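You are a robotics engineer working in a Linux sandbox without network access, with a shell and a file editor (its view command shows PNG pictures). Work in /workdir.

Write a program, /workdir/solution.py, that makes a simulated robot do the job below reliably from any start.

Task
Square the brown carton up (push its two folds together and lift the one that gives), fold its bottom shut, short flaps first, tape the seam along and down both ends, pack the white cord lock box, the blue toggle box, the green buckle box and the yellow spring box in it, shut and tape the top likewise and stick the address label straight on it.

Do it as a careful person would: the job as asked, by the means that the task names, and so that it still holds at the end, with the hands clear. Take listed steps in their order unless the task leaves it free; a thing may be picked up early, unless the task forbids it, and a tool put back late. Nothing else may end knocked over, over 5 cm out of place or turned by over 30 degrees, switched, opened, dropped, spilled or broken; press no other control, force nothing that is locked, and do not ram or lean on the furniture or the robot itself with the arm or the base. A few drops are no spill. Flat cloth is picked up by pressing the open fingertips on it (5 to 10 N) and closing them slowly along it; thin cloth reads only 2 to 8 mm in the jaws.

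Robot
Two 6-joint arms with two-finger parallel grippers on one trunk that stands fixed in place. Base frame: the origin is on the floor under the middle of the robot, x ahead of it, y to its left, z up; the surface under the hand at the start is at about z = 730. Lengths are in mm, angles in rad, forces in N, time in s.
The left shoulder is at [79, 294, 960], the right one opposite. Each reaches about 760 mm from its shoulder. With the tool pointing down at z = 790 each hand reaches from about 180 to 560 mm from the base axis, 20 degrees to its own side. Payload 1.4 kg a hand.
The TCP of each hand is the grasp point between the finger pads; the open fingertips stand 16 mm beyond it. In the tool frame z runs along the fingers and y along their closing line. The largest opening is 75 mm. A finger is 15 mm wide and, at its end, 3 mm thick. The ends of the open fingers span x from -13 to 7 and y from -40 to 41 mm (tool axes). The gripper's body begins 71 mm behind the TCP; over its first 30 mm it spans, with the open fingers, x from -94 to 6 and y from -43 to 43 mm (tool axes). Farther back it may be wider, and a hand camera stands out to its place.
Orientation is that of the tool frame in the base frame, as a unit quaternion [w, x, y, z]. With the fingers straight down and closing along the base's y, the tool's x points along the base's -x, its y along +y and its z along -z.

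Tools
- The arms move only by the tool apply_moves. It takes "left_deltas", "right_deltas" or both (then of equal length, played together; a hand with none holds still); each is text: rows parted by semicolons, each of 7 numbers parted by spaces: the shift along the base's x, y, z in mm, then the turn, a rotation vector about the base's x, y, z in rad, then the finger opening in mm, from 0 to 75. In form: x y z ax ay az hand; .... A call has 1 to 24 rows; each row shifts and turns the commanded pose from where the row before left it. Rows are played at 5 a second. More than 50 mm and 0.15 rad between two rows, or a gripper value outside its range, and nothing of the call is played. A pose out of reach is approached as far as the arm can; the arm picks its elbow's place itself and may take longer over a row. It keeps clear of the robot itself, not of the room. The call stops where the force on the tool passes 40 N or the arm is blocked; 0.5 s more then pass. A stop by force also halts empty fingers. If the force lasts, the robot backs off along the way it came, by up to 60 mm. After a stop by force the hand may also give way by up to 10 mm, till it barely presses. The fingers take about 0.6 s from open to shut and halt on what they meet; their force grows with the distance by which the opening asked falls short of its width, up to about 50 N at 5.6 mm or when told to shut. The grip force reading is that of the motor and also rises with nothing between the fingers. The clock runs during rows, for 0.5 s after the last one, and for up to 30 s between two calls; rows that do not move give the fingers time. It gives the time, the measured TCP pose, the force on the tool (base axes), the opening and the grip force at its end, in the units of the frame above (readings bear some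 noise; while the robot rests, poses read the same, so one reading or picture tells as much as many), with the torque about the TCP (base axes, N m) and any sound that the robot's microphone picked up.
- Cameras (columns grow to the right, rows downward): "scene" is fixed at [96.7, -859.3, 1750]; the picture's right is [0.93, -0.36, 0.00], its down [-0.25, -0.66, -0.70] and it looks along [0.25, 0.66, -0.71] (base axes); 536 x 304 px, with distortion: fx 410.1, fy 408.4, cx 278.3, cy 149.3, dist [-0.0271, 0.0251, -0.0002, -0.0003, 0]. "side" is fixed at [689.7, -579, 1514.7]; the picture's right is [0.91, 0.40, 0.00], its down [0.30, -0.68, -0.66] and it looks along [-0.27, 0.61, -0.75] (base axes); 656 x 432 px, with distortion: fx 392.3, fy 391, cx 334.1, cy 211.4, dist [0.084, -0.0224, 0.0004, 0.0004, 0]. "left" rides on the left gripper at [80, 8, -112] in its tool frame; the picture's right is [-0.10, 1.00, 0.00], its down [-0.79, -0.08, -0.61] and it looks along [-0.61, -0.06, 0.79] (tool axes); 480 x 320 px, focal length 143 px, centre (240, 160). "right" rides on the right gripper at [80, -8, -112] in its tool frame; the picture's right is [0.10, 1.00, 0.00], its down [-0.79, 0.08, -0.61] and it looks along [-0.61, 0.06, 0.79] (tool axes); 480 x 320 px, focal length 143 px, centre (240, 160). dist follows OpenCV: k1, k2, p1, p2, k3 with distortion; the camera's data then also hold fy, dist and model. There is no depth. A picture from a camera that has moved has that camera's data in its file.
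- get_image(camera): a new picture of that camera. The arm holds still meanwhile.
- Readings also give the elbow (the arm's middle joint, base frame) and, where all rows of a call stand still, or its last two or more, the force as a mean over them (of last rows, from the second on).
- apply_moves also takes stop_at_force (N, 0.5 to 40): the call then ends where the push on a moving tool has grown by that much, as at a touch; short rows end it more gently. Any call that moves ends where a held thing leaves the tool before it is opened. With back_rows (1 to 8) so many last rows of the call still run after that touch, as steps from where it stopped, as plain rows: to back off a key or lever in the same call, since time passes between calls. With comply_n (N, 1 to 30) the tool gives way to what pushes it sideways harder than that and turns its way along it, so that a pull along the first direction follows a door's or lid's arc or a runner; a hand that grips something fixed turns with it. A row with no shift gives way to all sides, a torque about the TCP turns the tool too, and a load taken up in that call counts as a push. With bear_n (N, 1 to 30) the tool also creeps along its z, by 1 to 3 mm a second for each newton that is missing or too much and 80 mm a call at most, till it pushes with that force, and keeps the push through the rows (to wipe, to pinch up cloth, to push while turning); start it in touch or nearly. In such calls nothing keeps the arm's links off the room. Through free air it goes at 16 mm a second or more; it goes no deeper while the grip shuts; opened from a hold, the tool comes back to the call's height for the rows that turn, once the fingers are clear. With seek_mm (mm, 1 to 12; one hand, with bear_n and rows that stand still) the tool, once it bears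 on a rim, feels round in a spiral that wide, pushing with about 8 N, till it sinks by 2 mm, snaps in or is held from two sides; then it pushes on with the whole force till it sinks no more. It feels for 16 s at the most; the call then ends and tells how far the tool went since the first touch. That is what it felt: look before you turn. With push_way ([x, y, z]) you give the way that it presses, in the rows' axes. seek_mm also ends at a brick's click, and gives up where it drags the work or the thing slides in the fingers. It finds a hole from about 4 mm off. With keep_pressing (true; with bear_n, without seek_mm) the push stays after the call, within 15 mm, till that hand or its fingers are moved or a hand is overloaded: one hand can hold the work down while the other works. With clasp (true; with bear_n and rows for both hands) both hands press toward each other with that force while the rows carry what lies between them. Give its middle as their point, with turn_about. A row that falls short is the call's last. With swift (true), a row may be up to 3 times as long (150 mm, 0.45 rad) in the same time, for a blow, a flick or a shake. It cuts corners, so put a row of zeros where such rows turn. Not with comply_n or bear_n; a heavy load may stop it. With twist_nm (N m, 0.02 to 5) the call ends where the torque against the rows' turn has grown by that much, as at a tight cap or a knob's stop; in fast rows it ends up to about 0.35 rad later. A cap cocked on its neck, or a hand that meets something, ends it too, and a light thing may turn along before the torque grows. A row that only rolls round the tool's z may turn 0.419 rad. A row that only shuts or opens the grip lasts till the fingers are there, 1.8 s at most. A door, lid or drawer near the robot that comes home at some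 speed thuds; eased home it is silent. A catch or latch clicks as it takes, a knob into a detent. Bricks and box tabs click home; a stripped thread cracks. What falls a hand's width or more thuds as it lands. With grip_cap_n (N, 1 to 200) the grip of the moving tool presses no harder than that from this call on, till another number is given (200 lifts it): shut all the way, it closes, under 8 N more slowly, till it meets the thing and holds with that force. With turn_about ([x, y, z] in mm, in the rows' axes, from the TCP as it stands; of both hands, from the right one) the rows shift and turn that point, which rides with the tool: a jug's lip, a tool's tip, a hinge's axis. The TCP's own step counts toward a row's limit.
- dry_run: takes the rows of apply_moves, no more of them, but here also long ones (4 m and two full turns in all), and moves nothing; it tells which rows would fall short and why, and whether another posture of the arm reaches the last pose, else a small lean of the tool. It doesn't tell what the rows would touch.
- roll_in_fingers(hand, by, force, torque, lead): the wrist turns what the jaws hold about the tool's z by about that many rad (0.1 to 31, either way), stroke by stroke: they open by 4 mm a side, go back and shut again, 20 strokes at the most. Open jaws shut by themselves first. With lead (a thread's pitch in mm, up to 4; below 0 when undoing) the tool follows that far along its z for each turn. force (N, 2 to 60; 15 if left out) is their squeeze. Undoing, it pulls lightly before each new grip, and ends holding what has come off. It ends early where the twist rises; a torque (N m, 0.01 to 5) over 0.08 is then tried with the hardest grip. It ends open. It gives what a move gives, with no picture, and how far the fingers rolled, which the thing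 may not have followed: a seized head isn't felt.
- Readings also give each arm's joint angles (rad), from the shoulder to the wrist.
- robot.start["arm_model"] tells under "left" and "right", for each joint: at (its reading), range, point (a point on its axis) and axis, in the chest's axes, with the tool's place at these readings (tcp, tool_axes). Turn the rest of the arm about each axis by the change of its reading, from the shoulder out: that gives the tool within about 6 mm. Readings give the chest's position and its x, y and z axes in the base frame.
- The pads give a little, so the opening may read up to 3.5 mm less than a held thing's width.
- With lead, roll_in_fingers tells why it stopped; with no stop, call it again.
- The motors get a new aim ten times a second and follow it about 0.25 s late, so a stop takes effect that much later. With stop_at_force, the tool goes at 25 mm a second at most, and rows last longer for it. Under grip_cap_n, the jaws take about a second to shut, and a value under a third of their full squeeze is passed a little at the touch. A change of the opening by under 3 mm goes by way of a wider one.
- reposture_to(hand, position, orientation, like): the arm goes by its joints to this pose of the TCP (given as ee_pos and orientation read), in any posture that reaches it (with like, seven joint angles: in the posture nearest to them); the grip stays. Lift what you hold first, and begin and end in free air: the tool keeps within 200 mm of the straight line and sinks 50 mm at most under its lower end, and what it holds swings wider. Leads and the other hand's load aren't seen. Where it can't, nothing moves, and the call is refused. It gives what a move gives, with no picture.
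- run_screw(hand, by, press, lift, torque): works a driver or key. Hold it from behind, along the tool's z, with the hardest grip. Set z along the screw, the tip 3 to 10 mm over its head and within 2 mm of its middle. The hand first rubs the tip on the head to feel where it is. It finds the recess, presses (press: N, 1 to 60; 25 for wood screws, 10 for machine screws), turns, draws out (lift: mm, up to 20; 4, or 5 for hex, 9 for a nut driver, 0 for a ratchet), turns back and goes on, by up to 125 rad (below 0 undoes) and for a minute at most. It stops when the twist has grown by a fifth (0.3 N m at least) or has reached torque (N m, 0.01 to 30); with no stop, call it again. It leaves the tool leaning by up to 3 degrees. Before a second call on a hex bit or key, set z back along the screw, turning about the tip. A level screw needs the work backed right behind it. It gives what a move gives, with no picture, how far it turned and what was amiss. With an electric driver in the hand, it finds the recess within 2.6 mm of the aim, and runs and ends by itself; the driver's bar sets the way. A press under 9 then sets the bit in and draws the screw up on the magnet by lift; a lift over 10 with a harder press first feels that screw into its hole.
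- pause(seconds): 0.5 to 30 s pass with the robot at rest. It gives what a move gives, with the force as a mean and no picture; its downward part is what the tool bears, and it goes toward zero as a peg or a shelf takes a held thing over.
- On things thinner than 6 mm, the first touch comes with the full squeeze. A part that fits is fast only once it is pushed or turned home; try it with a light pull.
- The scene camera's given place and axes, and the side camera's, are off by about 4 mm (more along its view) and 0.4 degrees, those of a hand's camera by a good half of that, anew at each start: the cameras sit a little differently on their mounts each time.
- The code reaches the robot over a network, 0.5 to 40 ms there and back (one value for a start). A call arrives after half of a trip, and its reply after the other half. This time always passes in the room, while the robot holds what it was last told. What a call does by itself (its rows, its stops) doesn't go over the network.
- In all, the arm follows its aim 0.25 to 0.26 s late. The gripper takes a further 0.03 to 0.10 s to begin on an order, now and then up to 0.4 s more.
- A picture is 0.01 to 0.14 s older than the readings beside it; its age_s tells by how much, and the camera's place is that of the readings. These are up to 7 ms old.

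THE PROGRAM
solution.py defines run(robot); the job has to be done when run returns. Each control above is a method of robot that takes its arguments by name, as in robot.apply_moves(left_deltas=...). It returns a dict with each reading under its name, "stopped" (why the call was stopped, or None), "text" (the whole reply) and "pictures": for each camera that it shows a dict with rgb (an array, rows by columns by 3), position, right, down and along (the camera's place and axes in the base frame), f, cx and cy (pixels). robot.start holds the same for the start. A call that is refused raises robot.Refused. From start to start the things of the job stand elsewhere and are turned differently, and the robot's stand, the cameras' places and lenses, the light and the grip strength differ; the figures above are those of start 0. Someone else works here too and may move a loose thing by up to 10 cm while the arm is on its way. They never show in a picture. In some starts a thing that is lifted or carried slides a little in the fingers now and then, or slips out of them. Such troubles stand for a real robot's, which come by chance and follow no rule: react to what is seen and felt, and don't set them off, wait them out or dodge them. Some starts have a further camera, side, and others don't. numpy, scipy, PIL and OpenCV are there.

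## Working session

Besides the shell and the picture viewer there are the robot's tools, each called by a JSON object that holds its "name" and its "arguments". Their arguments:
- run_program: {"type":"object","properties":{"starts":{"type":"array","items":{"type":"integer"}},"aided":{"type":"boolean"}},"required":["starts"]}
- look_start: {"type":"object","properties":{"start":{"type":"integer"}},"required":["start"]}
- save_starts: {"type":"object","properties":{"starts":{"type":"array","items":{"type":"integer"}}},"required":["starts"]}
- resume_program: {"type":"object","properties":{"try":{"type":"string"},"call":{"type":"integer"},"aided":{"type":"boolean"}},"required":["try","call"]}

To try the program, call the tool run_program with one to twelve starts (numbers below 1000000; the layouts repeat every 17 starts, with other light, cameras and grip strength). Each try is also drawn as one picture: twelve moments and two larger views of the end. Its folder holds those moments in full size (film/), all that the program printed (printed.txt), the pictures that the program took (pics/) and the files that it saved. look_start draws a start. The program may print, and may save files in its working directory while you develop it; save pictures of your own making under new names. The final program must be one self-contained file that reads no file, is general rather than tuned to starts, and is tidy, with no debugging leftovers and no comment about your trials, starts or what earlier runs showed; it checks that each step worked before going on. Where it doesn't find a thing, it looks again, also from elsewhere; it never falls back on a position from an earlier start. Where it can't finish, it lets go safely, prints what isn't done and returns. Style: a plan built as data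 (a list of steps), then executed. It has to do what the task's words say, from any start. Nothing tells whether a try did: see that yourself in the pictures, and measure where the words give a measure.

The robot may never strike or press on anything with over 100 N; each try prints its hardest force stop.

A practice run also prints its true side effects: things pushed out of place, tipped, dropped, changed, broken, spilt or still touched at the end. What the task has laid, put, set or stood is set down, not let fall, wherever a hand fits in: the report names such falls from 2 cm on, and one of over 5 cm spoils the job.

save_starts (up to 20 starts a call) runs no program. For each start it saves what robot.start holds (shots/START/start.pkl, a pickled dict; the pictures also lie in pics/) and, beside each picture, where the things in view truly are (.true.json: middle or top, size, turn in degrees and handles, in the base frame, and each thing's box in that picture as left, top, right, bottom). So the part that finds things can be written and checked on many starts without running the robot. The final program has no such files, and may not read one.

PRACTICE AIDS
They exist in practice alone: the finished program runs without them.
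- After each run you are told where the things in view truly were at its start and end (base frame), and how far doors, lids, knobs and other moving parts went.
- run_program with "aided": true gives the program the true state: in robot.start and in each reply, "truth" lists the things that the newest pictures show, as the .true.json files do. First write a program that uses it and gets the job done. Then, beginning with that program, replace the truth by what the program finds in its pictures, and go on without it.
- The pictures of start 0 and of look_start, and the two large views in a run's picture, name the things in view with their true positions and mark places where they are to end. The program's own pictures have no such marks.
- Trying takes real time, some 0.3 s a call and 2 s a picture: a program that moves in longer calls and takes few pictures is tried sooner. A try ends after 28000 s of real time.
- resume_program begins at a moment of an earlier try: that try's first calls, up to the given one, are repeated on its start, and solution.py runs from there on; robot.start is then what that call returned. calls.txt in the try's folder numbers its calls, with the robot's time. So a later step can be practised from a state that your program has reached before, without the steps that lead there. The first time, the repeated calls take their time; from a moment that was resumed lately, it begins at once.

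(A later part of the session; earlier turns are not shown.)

```bash
cd /workdir; ls; wc -l src/*.py tools/*.py dev.py; nproc; free -g
```

```text
__pycache__
dev.py
lib0.py
pics
runs
shots
solution.py
src
start0
tools
v
   215 src/a_base.py
   157 src/b_arm.py
   264 src/c_things.py
   254 src/d_motion.py
   225 src/e_vision.py
   383 src/f_holds.py
   288 src/g_sight.py
   530 src/h_steps.py
    74 src/i_plan.py
    49 tools/ba.py
    29 tools/ba2.py
    23 tools/ba3.py
    32 tools/ba4.py
    34 tools/ba5.py
    17 tools/ba6.py
    25 tools/ba7.py
    32 tools/bt.py
    11 tools/bv.py
    17 tools/cal4.py
   118 tools/dev.py
     7 tools/ed.py
    53 tools/fake.py
    35 tools/full4.py
    26 tools/lay.py
    15 tools/mont.py
    18 tools/pv.py
    22 tools/ray.py
    10 tools/s10.py
     9 tools/s11.py
    16 tools/s2.py
    21 tools/s3.py
    24 tools/s4.py
    24 tools/s5.py
    15 tools/s6.py
     3 tools/s7.py
    16 tools/s8.py
    13 tools/s9.py
    17 tools/srch.py
    19 tools/sv.py
    11 tools/t1.py
   118 dev.py
  3269 total
2
               total        used        free      shared  buff/cache   available
Mem:               3           0           3           0           0           3
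Swap:              0           0           0
```

```bash
cd /workdir; cat src/a_base.py src/b_arm.py src/c_things.py
```

```text
"""Erect, tape, pack, close and label a carton with two arms.

The job is the list PLAN at the end of this file. Every step looks at what it is
about to touch, picks hand poses that the arms can reach without hitting anything,
moves, and looks again to see that it worked.

Lengths are in mm, forces in N. Poses are 4 x 4 matrices in the base frame. Angles
are in degrees, except joint angles and rotation vectors, which are in radians.
"""
import collections
import contextlib
import copy
import functools
import itertools
import operator

import cv2
import numpy as np
from numpy.linalg import inv, norm
from scipy.sparse import csgraph
from scipy.spatial.transform import Rotation

X, Y, Z = np.eye(3)
HANDS = ("left", "right")
OTHER = {"left": "right", "right": "left"}
SIGN = {"left": -1, "right": 1}


class Trouble(Exception):
    """Something did not go as it should."""


class NoWay(Trouble):
    """An arm cannot get to a pose."""


# ---------------------------------------------------------------------------
# Geometry
# ---------------------------------------------------------------------------

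def vec(*values):
    return np.array(values, float)


def unit(v):
    return v / np.maximum(norm(v, axis=-1, keepdims=True), 1e-12)


def sin(angle):
    return np.sin(np.radians(angle))


def cos(angle):
    return np.cos(np.radians(angle))


def wrap(angle, period=360):
    return (angle + period / 2) % period - period / 2


def heading(angle):
    return vec(cos(angle), sin(angle), 0)


def azimuth(v):
    return np.degrees(np.arctan2(v[..., 1], v[..., 0]))


def shift(x=0, y=0, z=0):
    """Translation; the arguments may be arrays."""
    offset = np.stack(np.broadcast_arrays(x, y, z), -1)
    pose = np.zeros(offset.shape[:-1] + (4, 4)) + np.eye(4)
    pose[..., :3, 3] = offset
    return pose


def turn(axis, angle):
    """Rotation about "x", "y" or "z"; the angle may be an array."""
    i, j = {"x": (1, 2), "y": (2, 0), "z": (0, 1)}[axis]
    pose = np.zeros(np.shape(angle) + (4, 4)) + np.eye(4)
    pose[..., i, i] = pose[..., j, j] = cos(angle)
    pose[..., j, i] = sin(angle)
    pose[..., i, j] = -pose[..., j, i]
    return pose


def spot(x, y, z, yaw):
    return shift(x, y, z) @ turn("z", yaw)


def twist(six):
    """Pose made of a shift and a rotation vector."""
    pose = shift(*six[:3])
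    pose[:3, :3] = Rotation.from_rotvec(six[3:6]).as_matrix()
    return pose


def rotation_vector(matrix):
    return Rotation.from_matrix(matrix[..., :3, :3]).as_rotvec()


def origin(pose):
    return pose[..., :3, 3]


def yaw_of(pose):
    return azimuth(pose[..., :3, 0])


def carry(pose, points):
    """Points (..., n, 3) given in a frame, expressed outside it."""
    return points @ np.swapaxes(pose[..., :3, :3], -1, -2) + pose[..., None, :3, 3]


def point_of(pose, x=0, y=0, z=0):
    return pose[..., :3, :3] @ vec(x, y, z) + origin(pose)


def moved(pose, offset):
    return shift(*np.moveaxis(np.asarray(offset, float), -1, 0)) @ pose


def blend(a, b, share):
    """The pose that lies this share of the way from a to b."""
    step = inv(a) @ b
    return a @ twist(share * np.r_[origin(step), rotation_vector(step)])


def apart(a, b):
    """Distance and angle between two poses."""
    step = inv(a) @ b
    return norm(origin(step)), np.degrees(norm(rotation_vector(step)))


def pointing(direction, lean, roll=0):
    """Tool orientation: fingers down, then swung by lean toward an azimuth."""
    return turn("z", direction) @ turn("y", 180 - np.asarray(lean)) @ turn("z", roll)


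def combinations(*values):
    """All combinations of the given values, as one flat array for each."""
    return [grid.ravel().astype(float) for grid in np.meshgrid(*values, indexing="ij")]


def block(low, high, pose=np.eye(4)):
    """A cuboid between two corners, as (pose of its middle, half sizes)."""
    low, high = vec(*low), vec(*high)
    return pose @ shift(*(low + high) / 2), abs(high - low) / 2


def padded(blocks, margin):
    return [(pose, half + margin) for pose, half in blocks]


def disc(middle, radius, low, high):
    """An upright cylinder, made of cuboids."""
    long, wide = radius, radius * sin(7.5)
    return [block((-long, -wide, low), (long, wide, high), spot(*middle, a)) for a in range(0, 180, 15)]


def ring(half_x, half_y, z, count=5):
    """Points round a level rectangle."""
    x, y = combinations(*[np.linspace(-1, 1, count)] * 2)
    return np.c_[half_x * x, half_y * y, z + 0 * x][np.maximum(abs(x), abs(y)) == 1]


@functools.lru_cache(None)
def cuboid_edges(half):
    pairs = []
    for k in np.flatnonzero(np.array(half) > 4):
        count = min(round(half[k] / 7), 24)
        points = np.roll(combinations((2 * np.arange(count) + 1) / count - 1, (-1, 1), (-1, 1)), k, 0).T * half
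        pairs.append(np.stack([points, points + np.eye(3)[k]], 1))
    return np.concatenate(pairs)


def edge_points(blocks):
    """Points along the edges of cuboids, each paired with the point 1 mm farther along."""
    return np.concatenate([carry(pose, cuboid_edges(tuple(half))) for pose, half in blocks])


def free_length(eye, rays, blocks):
    """How far unit rays get before they meet one of the cuboids."""
    length = np.full(len(rays), np.inf)
    for pose, half in blocks:
        start, way = (eye - origin(pose)) @ pose[:3, :3], pose[:3, :3].T @ rays.T + 1e-9
        a, b = (half - start)[:, None] / way, (-half - start)[:, None] / way
        enter, leave = np.minimum(a, b).max(0), np.maximum(a, b).min(0)
        length = np.where((0 < enter) & (enter < leave), np.minimum(length, enter), length)
    return length


def block_distance(points, blocks):
    """Signed distance from each point to the nearest of the cuboids."""
    flat = points.reshape(-1, 3).T.astype(np.float32)
    nearest = np.full(flat.shape[1], 1e3, np.float32)
    for pose, half in blocks:
        back = inv(pose).astype(np.float32)
        beyond = abs(back[:3, :3] @ flat + back[:3, 3:]) - half[:, None].astype(np.float32)
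        outside = np.sqrt((np.maximum(beyond, 0) ** 2).sum(0))
        nearest = np.minimum(nearest, outside + np.minimum(beyond.max(0), 0))
    return nearest.reshape(points.shape[:-1])


def ball_distance(a, b):
    """Least gap between two sets of balls, each given as (..., n, [x, y, z, radius])."""
    p, q = a[..., :3], b[..., :3]
    squared = (p * p).sum(-1)[..., None] + (q * q).sum(-1)[..., None, :] \
        - 2 * p @ np.swapaxes(q, -1, -2)
    return (np.sqrt(abs(squared)) - a[..., 3:] - b[..., None, :, 3]).min((-1, -2))


def carry_balls(pose, balls):
    centres = carry(pose, balls[..., :3])
    return np.concatenate([centres, np.zeros_like(centres[..., :1]) + balls[..., 3:]], -1)


# ---------------------------------------------------------------------------
# The arms: kinematics, softness and bulk
# ---------------------------------------------------------------------------

ARM_BASE = {"left": shift(60, 300, 960), "right": shift(60, -300, 960)}
LINKS = np.array([[0, 0, 0], [20, 0, 0], [0, 0, 264], [-60, 0, 245], [0, 0, 74], [0, 0, 0]], float)
JOINT_AXES = "zyyyxz"
WRIST_TO_TCP = vec(44, 0, 166.4)
JOINT_LOW = vec(-2.52, -1.48, 0.09, -1.48, 0.09, -2.0)
JOINT_HIGH = vec(2.96, 2.0, 2.99, 1.48, 3.05, 2.0)
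STIFFNESS = vec(80, 80, 80, 10, 10, 10)                 # N m / rad, of the motors
FLEX = vec(0.6, 0.55, 0.65, 5.5, 9.9, 8.0) * 1e-3       # rad / N m, not in the readings
PLAY = vec(0, 0, 0, 1.5, 1.4, 1.3) * 1e-3               # rad, taken up under load
SWING_PLAY = 2.65e-3                                    # rad that the first joint trails
DRAG = vec(5, 10, 10, 8.5, 9, 8) * 1e-3                 # rad that friction holds back
SLACK, SLACK_PER_NEWTON = 22, 4.8                       # mm that the tool may trail its command
TIP = 16                                                # fingertips beyond the TCP
TIP_CORNERS = np.array([[x, y, TIP] for x in (-11, 5) for y in (-3, 3)], float)
SHUT_FINGERS = np.array([[x, side * np.interp(z, (-42, -15, TIP), (20, 8, 3)), z]
                         for z in range(TIP, -41, -4) for side in (-1, 1)
                         for x in (6, np.interp(z, (-40, 0, TIP), (-58, -18, -12)))])
OPEN = 75

# The bulk of an arm as balls: x, y, z, radius.
LINK_BALLS = {
    1: [[0, 0, z, 42] for z in (0, 66, 132, 198, 264)],
    2: [[-35, 0, 15, 44]] + [[-60, 0, z, 37] for z in (50, 100, 150, 200)],
    3: [[0, 0, 0, 40], [0, 0, 38, 34], [0, 0, 74, 35], [-45, 0, 74, 35], [-72, 0, 74, 35]],
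}
PALM_BALLS = ([[x, y, -80, 19] for x in (-76, -44, -10) for y in (-26, 26)]
              + [[-44, 0, -105, 32], [-44, 0, -135, 32], [-78, 0, -100, 18]]
              + [[x, 0, -124, 9] for x in (0, 20, 40, 60)] + [[86, 0, -122, 22]])
FINGER_BALLS = ([[x, 17, -62, 17] for x in (-80, -56, -32, -7)]
                + [[x, 9, -40, 13] for x in (-52, -28, -4)]
                + [[x, 5, -20, 9] for x in (-30, -15, 0)]
                + [[x, 3, -3, 6] for x in (-15, 1)] + [[x, 1.5, 12, 4] for x in (-8, 2)])
BODY_BALLS = sum(map(len, LINK_BALLS.values())) + len(PALM_BALLS) + 2 * (len(FINGER_BALLS) - 4)

# Where the tool is to be, its opening, and the force that it is to exert at a point of its own.
Aim = collections.namedtuple("Aim", "pose gap force at", defaults=(0, np.zeros(3), vec(0, 0, TIP)))


def hand_balls(gap):
    """The balls of a hand in the tool frame; the fingertips come last."""
    fingers = [[x, side * (y + gap / 2), z, r] for x, y, z, r in FINGER_BALLS for side in (-1, 1)]
    return np.array(PALM_BALLS + fingers, float)


class Arm:
    def __init__(self, hand):
        self.hand = hand
        self.signs = np.where([1, 0, 0, 0, 1, 1], SIGN[hand], 1)
        self.base = ARM_BASE[hand]          # where the arm truly stands
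        self.offset = np.zeros(6)           # true joint angles less their readings
        self.mount = None                   # the camera in the tool frame
        self.reading = None
        self.command = None                 # the pose that the robot was last told
        self.sure = False                   # whether that pose is known exactly
        self.lead = np.zeros(6)             # how far the command runs ahead, against friction
        self.aim = Aim(None, OPEN)
        self.held = None                    # a Thing whose pose is in the tool frame

    def frames(self, q):
        """The frames of the six links and of the tool."""
        angles = np.degrees(q - vec(0, 0, 0, 0, np.pi / 2, 0)) * self.signs
        frames = [self.base]
        for k, axis in enumerate(JOINT_AXES):
            link = turn(axis, angles[..., k])
            link[..., :3, 3] = LINKS[k]
            frames.append(frames[-1] @ link)
        return frames[1:] + [frames[-1] @ shift(*WRIST_TO_TCP)]

    def tool(self, q):
        return self.frames(q)[-1]

    def told(self, q):
        """The pose that the robot, with its own model, takes these joint angles for."""
        q = np.clip(q, JOINT_LOW + 0.005, JOINT_HIGH - 0.005)
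        return ARM_BASE[self.hand] @ inv(self.base) @ self.tool(q)

    def solve(self, pose):
        """Joint angles for tool poses, and how far (rad) they are from any limit."""
        pose = inv(self.base) @ pose
        wrist = point_of(pose, *-WRIST_TO_TCP)
        swing = azimuth(wrist)
        local = turn("z", -swing) @ pose
        pitch = (np.arctan2(local[..., 0, 2], local[..., 2, 2]) + 0.5) % (2 * np.pi) - 0.5
        out = norm(wrist[..., :2], axis=-1) - LINKS[1, 0] - LINKS[4, 2] * np.sin(pitch)
        up = wrist[..., 2] - LINKS[4, 2] * np.cos(pitch)
        span, upper, fore = np.hypot(out, up), norm(LINKS[2]), norm(LINKS[3])
        bend = np.arccos(np.clip((span ** 2 - upper ** 2 - fore ** 2) / (2 * upper * fore), -1, 1))
        shoulder = np.arctan2(out, up) - np.arctan2(fore * np.sin(bend), upper + fore * np.cos(bend))
        elbow = bend - np.arctan2(LINKS[3, 0], LINKS[3, 2])
        q = self.signs * np.stack([np.radians(swing), shoulder, elbow, pitch - shoulder - elbow,
                                   -np.arcsin(np.clip(local[..., 1, 2], -1, 1)),
                                   np.arctan2(local[..., 1, 0], local[..., 1, 1])], -1)
        q[..., 4] += np.pi / 2
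        spare = np.minimum(q - self.offset - JOINT_LOW, JOINT_HIGH - q + self.offset).min(-1)
        return q, np.minimum(spare, (upper + fore - span - 6) / 200)

    def torques(self, frames, point, force, joints=6):
        """Torques (N m) that a force at a point of the arm puts on its first joints."""
        axes = np.stack([frames[k][..., :3, "xyz".index(a)] for k, a in enumerate(JOINT_AXES)], -2)
        levers = point[..., None, :] - np.stack([origin(frame) for frame in frames[:6]], -2)
        moments = np.cross(levers, force[..., None, :])
        return (axes * moments).sum(-1) * self.signs * (np.arange(6) < joints) / 1000

    def load(self, frames, aim):
        """Torques from the push and from what the hand holds."""
        torque = self.torques(frames, point_of(frames[6], *aim.at), -aim.force)
        if self.held:
            middle = point_of(frames[6] @ self.held.pose, *self.held.middle)
            torque = torque + self.torques(frames, middle, -self.held.weight * Z)
        return torque

    def give(self, frames, load=0):
        """How far the joints give beyond their readings, under weight and load."""
        torque = (load + self.torques(frames, point_of(frames[6], -40, 0, -100), -9 * Z)
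                  + self.torques(frames, origin(frames[3]), -10 * Z, 3)
                  + self.torques(frames, origin(frames[2]), -12 * Z, 2))
        return FLEX * torque + PLAY * np.tanh(torque / 0.03)

    def angles(self):
        """The true joint angles."""
        q = self.reading + self.offset
        frames = self.frames(q)
        q[0] -= SWING_PLAY * np.clip(2 * self.lead[0] / DRAG[0], -1, 1)
        return q + self.give(frames, self.load(frames, self.aim))

    def pose(self):
        return self.tool(self.angles())

    def hardest(self, poses, way, at=TIP * Z):
        """The hardest push in a direction at which the robot does not yet report a blocked arm."""
        q = self.solve(poses)[0]
        frames = self.frames(q)
        yielded = self.tool(q + self.torques(frames, point_of(frames[6], *at), way) / STIFFNESS)
        return SLACK / np.maximum(norm(origin(yielded - frames[6]), axis=-1) - SLACK_PER_NEWTON, 0.5)

    def settings(self, aim):
        """For an aim: what the joints will read, and what they must be told."""
        q = self.solve(aim.pose)[0]
        frames = self.frames(q)
        load = self.load(frames, aim)
        reading = q - self.offset - self.give(frames, load)
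        return reading, reading - load / STIFFNESS

    def balls(self, q, gap, held=None):
        """The bulk of the arm, the hand and what it holds, in this order."""
        frames = self.frames(q)
        parts = [carry_balls(frames[k], np.array(balls, float)) for k, balls in LINK_BALLS.items()]
        parts.append(carry_balls(frames[6], hand_balls(gap)))
        if held:
            parts.append(carry_balls(frames[6] @ held.pose, held.balls))
        return np.concatenate(parts, -2)


# ---------------------------------------------------------------------------
# The things of the job, as the program knows them
# ---------------------------------------------------------------------------

TABLE = 730
TABLE_HALF, TABLE_EDGE = (355, 528), 25
ROBOT_BODY = [block((-80, -425, 820), (182, 425, 893)), block((-68, -33, 893), (-2, 33, 1700)),
              block((-25, -75, 0), (125, 75, 820))]

CARD = 3.5
HALF_LENGTH, HALF_WIDTH = 110, 75           # inside the carton
LONG_HINGE, SHORT_HINGE = 45.5, 42          # creases, from the carton's middle
FLAP = 76
END, TOP = HALF_LENGTH + CARD, LONG_HINGE + CARD / 2
SHORT_SIDES, LONG_SIDES = (0, 2), (1, 3)    # side k of the carton faces 90 k degrees

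BOX_HALF = vec(47.5, 25, 18)
BOXES = ("white cord lock box", "blue toggle box", "green buckle box", "yellow spring box")

ROLLER, ROLLER_RADIUS = vec(141, -51, 0), 12.5
ROLL, ROLL_RADIUS = vec(36, 8, 0), 54
LABEL_HALF, FEEDER_HEIGHT = vec(57, 38, 0.3), 75

# Colours as logarithms of red / green, blue / green and of the brightness against the table's.
PALETTE = {"table": (-0.18, 0.14, -0.1), "card": (0.18, -0.3, -0.2), "tape": (0.34, -0.62, -0.15),
           "red": (0.85, -0.1, -0.7), "yellow": (0.08, -0.62, 0.2), "green": (-0.32, -0.24, 0),
           "blue": (-0.34, 0.27, 0), "white": (0, -0.02, 0.5), "grey": (0.01, -0.04, -0.1),
           "dark": (-0.04, 0.04, -0.65), "floor": (0.35, -0.04, -0.4)}
CARTON_COLOURS = ("card", "tape")
NOT_TABLE = tuple(colour for colour in PALETTE if colour not in ("table", "blue"))


class Thing:
    """A rigid thing, described in its own frame.

    shape: cuboids to keep clear of. balls: its bulk when carried. patches: (colours, cuboids)
    whose outlines show in a picture. marks: (colours, points) by which it is searched for.
    """

    def __init__(self, pose, shape, balls=(), weight=0, middle=(0, 0, 0), patches=(), marks=()):
        self.pose, self.shape, self.patches, self.own_marks = pose, shape, patches, marks
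        self.balls, self.weight, self.middle = np.array(balls, float), weight, vec(*middle)

    def looks(self):
        return [(colours, [(self.pose @ pose, half) for pose, half in blocks])
                for colours, blocks in self.patches]

    def marks(self):
        return [(colours, carry(self.pose, points)) for colours, points in self.own_marks]

    def spread(self):
        """How far each of the values of varied may go, for a thing that rests on the table."""
        upright = abs(self.pose[2, :3]).round()
        return np.r_[40 * (1 - upright), 0.3 * upright]

    def varied(self, values):
        return self.at(self.pose @ twist(values))

    def variants(self):
        """Other states in which the thing may be found."""
        return []

    def tidied(self):
        """The same thing, described in the usual one of the ways that its symmetry allows."""
        return self

    def blocks(self):
        return [(self.pose @ pose, half) for pose, half in self.shape]

    def points(self, spacing=30):
        """Points spread through the thing."""
        grids = [combinations(*(np.linspace(-h, h, int(2 * h / spacing) + 2) for h in half))
                 for _, half in self.blocks()]
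        return np.vstack([carry(pose, np.transpose(grid)) for (pose, _), grid in zip(self.blocks(), grids)])

    def at(self, pose, **changes):
        """A copy that stands elsewhere."""
        twin = copy.copy(self)
        vars(twin).update(changes, pose=pose)
        return twin


class Carton(Thing):
    """x runs along the seam and z along the creases between the walls.

    skew is 0 when it is square and -90 when it lies flat. flaps[0] are the four
    flaps at the +z end and flaps[1] the others, each 0 when straight and 90 when shut.
    ends names these two ends, and taped tells down which walls their tape runs.
    """

    def __init__(self, pose, skew):
        super().__init__(pose, [], weight=1)
        self.skew, self.flaps, self.ends = skew, np.zeros((2, 4)), ("top", "bottom")
        self.taped = np.zeros((2, 4), bool)

    def wall(self, side):
        """Frame in the middle of a wall, x pointing outward."""
        facing, lean = self.pose @ turn("z", 180 * (side // 2)), turn("z", -self.skew)
        if side in SHORT_SIDES:
            return facing @ shift(HALF_LENGTH) @ lean @ shift(CARD / 2)
        return facing @ shift(*point_of(lean, y=HALF_WIDTH)) @ turn("z", 90) @ shift(CARD / 2)

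    def flap(self, side, angle, end=0):
        """Frame in the middle of a flap's crease: z along the flap, x out of its outer face."""
        height = SHORT_HINGE if side in SHORT_SIDES else LONG_HINGE
        return self.wall(side) @ turn("x", 180 * end) @ shift(z=height) @ turn("y", -angle)

    def blocks(self):
        plates = []
        for side in range(4):
            short = side in SHORT_SIDES
            wide, high = (HALF_WIDTH, SHORT_HINGE) if short else (HALF_LENGTH, LONG_HINGE)
            plates.append((self.wall(side), vec(CARD / 2, wide, high)))
            for end in np.flatnonzero(~np.isnan(self.flaps[:, side])):
                plates.append((self.flap(side, self.flaps[end, side], end) @ shift(z=FLAP / 2),
                               vec(CARD / 2, wide - (3.5 if short else 2), FLAP / 2)))
        return plates

    def looks(self):
        return [(CARTON_COLOURS, self.blocks())]

    def marks(self):
        corners = np.transpose(combinations((0,), (-0.9, 0.9), (-0.8, 0.8)))
        return [(CARTON_COLOURS, np.vstack([carry(pose, corners * half) for pose, half in self.blocks()]))]

    def lies(self):
        return abs(self.pose[2, 2]) < 0.5

    def upper_end(self):
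        return None if self.lies() else self.ends[0]

    def spread(self):
        skew, flap = (0, 0) if self.skew < -87 else (15, 3) if self.lies() else (3, 10)
        return np.r_[super().spread(), skew, flap * (self.flaps[0] < 85)]

    def varied(self, values):
        twin = self.at(self.pose @ twist(values)).folded(dict(enumerate(self.flaps[0] + values[7:])))
        skew = self.skew + values[6]
        return twin.opened(skew + 90) if self.lies() else twin.at(twin.pose, skew=skew)

    def variants(self):
        tipped = [rested(self.at(self.pose @ turn("x", tumble))).tidied() for tumble in (-90, 90) if self.skew > -30]
        if self.lies():
            return tipped + [self.opened(angle) for angle in (2, 22, 45, 70, 90, 110) if self.flaps.max() < 40]
        return tipped + [self.folded({side: angle}) for side in range(4) for angle in (0, 26, 53, 90)
                         if abs(angle - self.flaps[0, side]) > 15 and not self.taped[0].any()]

    def folded(self, changes):
        """A copy with some of the upper flaps at other angles, or left out (nan)."""
        flaps = self.flaps.copy()
        for side, angle in changes.items():
            flaps[0, side] = angle
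        return self.at(self.pose, flaps=flaps)

    def folding(self, side):
        """The carton with all the space that a flap sweeps as it is shut, and a little more."""
        own = self.at(np.eye(4))
        swept = [block((-10, -HALF_LENGTH - 4, 0), (10, HALF_LENGTH + 4, FLAP + 6), own.flap(side, angle))
                 for angle in (20, 40, 60, 80)]
        return Thing(self.pose, own.blocks() + swept)

    def shut(self):
        return self.folded(dict.fromkeys(range(4), 90))

    def opened(self, angle):
        """A copy, lying on wall 3 as this one does, with the short walls raised to an angle."""
        twin = self.at(self.pose, skew=angle - 90)
        return twin.at(self.wall(3) @ inv(twin.wall(3)) @ twin.pose)

    def tidied(self):
        """The same carton, described so that z does not point down nor x to the right."""
        if self.pose[2, 2] < -0.5:
            flipped = np.ix_((1, 0), (0, 3, 2, 1))
            return self.at(self.pose @ turn("x", 180), skew=-self.skew, ends=self.ends[::-1],
                           flaps=self.flaps[flipped], taped=self.taped[flipped]).tidied()
        if self.pose[2, 2] > 0.5 and self.pose[1, 0] < 0:
            return self.at(self.pose @ turn("z", 180), flaps=np.roll(self.flaps, 2, 1), taped=np.roll(self.taped, 2, 1))
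        return self


def rested(thing, above=0):
    """The thing lowered or raised till it stands on the table."""
    lowest = min(origin(pose)[2] - abs(pose[2, :3]) @ half for pose, half in thing.blocks())
    return thing.at(moved(thing.pose, (TABLE + above - lowest) * Z))


def fallen(thing):
    """The thing as it would lie on the table under where it is."""
    return rested(thing.at(spot(*origin(thing.pose), yaw_of(thing.pose))))


def make_flat_carton():
    return rested(Carton(turn("x", 90), 0).opened(2))


def make_box(colour):
    shape, sticker = [block(-BOX_HALF, BOX_HALF)], [block((-39, -18, 17.5), (39, 18, 18))]
    patches = [((colour, "white", "grey"), shape)]
    marks = [((colour,), ring(43, 21, 18)), ((colour, "white"), ring(28, 10, 18))]
    if colour == "white":
        marks.append((("table",), ring(70, 48, 18)))
    else:
        patches.append((("white",), sticker))
        marks.append(((colour,), np.transpose(combinations((-47, 47), (-16, 0, 16), (0, 18)))))
    balls = [[x, y, 0, 19] for x in (-32, -11, 11, 32) for y in (-9, 9)]
    return rested(Thing(np.eye(4), shape, balls, 1, patches=patches, marks=marks))


def make_gun():
    """x runs from the handle to the head, z is up when it lies on the table."""
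    handle = block((-154, -28, -15), (-26, -9, 15))
    shape = [block((-155, -29, -17), (-20, -5, 17)), block((-20, -48, -29), (92, 64, 29)),
             block((80, -65, -29), (155, -15, 29))]
    balls = ([[x, -17, 0, 19] for x in (-140, -115, -90, -65, -40)]
             + [[*(ROLL + 28 * heading(a)), 33] for a in range(0, 360, 60)]
             + [[x, y, z, 16] for x, y in ((100, -35), (122, -36), (140, -50)) for z in (-14, 14)])
    red = ("red", "floor")
    patches = [(red, [handle]), (CARTON_COLOURS, disc(ROLL, ROLL_RADIUS, -24, 24)),
               (red, disc(ROLL, 38.2, 23, 24)), (("tape", "dark"), disc(ROLLER, ROLLER_RADIUS, -25, 25))]
    circle = np.array([heading(a) for a in range(0, 360, 30)])
    marks = [(red, ring(50, 0, 18) + vec(-93, -18, 0)), (red, ROLL + 25 * circle + 18 * Z),
             (CARTON_COLOURS, ROLL + 46 * circle + 18 * Z)]
    return rested(Thing(np.eye(4), shape, balls, 4.5, (22, 0, 0), patches, marks))


def make_label():
    """The label as it lies on the feeder, from which it sticks out toward -x."""
    shape = [block(-LABEL_HALF, LABEL_HALF)]
    balls = [[x, y, 0, 8] for x in (-50, -25, 0, 25, 50) for y in (-32, 0, 32)]
    rim = ring(72, 49, 0, 7)
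    return Thing(shift(z=TABLE + FEEDER_HEIGHT), shape, balls, patches=[(("white",), shape)],
                 marks=[(("white",), ring(50, 31, 0)), (("dark",), rim[rim[:, 0] > -10])])


def make_feeder(label_pose):
    return Thing(label_pose, [block((-32, -58, -FEEDER_HEIGHT), (84, 58, -1))])


def make_stand():
    """The instruction card; the frame is on the table under the middle of its lower edge."""
    card = [block((0, -210, 0), (2, 210, 304), turn("y", 30))]
    face, around = carry(turn("y", 30), np.transpose(combinations((0,), range(-195, 196, 65), (20, 70, 150)))), \
        ring(30, 235, 0, 7)
    return Thing(shift(z=TABLE), [block((0, -212, 0), (195, 212, 6)), block((-4, -212, 0), (20, 212, 312), turn("y", 30))],
                 patches=[(("white", "grey"), card)],
                 marks=[(("white", "grey", "card", "tape"), face), (("table",), around[around[:, 0] < 30])])


def make_table():
    """The frame is in the middle of the top, x pointing to its far edge."""
    x, y = TABLE_HALF
    return Thing(shift(z=TABLE), [block((-x, -y, -40), (x, y, 0))],
                 patches=[(("table", "blue"), [block((-x, -y, -TABLE_EDGE), (x, y, 0))])],
                 marks=[(("table",), ring(x - 35, y - 35, 0, 12)), (NOT_TABLE, ring(x + 35, y + 35, 0, 12))])


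def make_room(table_pose):
    """The walls behind and left of the table, and the sideboard on its right."""
    x, y = TABLE_HALF
    return Thing(table_pose, [block((-1000, y + 20, -700), (x, y + 300, 900)),
                              block((x, -y, -700), (x + 300, y, 900)),
                              block((200 - x, -y - 400, -700), (x, -y - 30, 320))])
```

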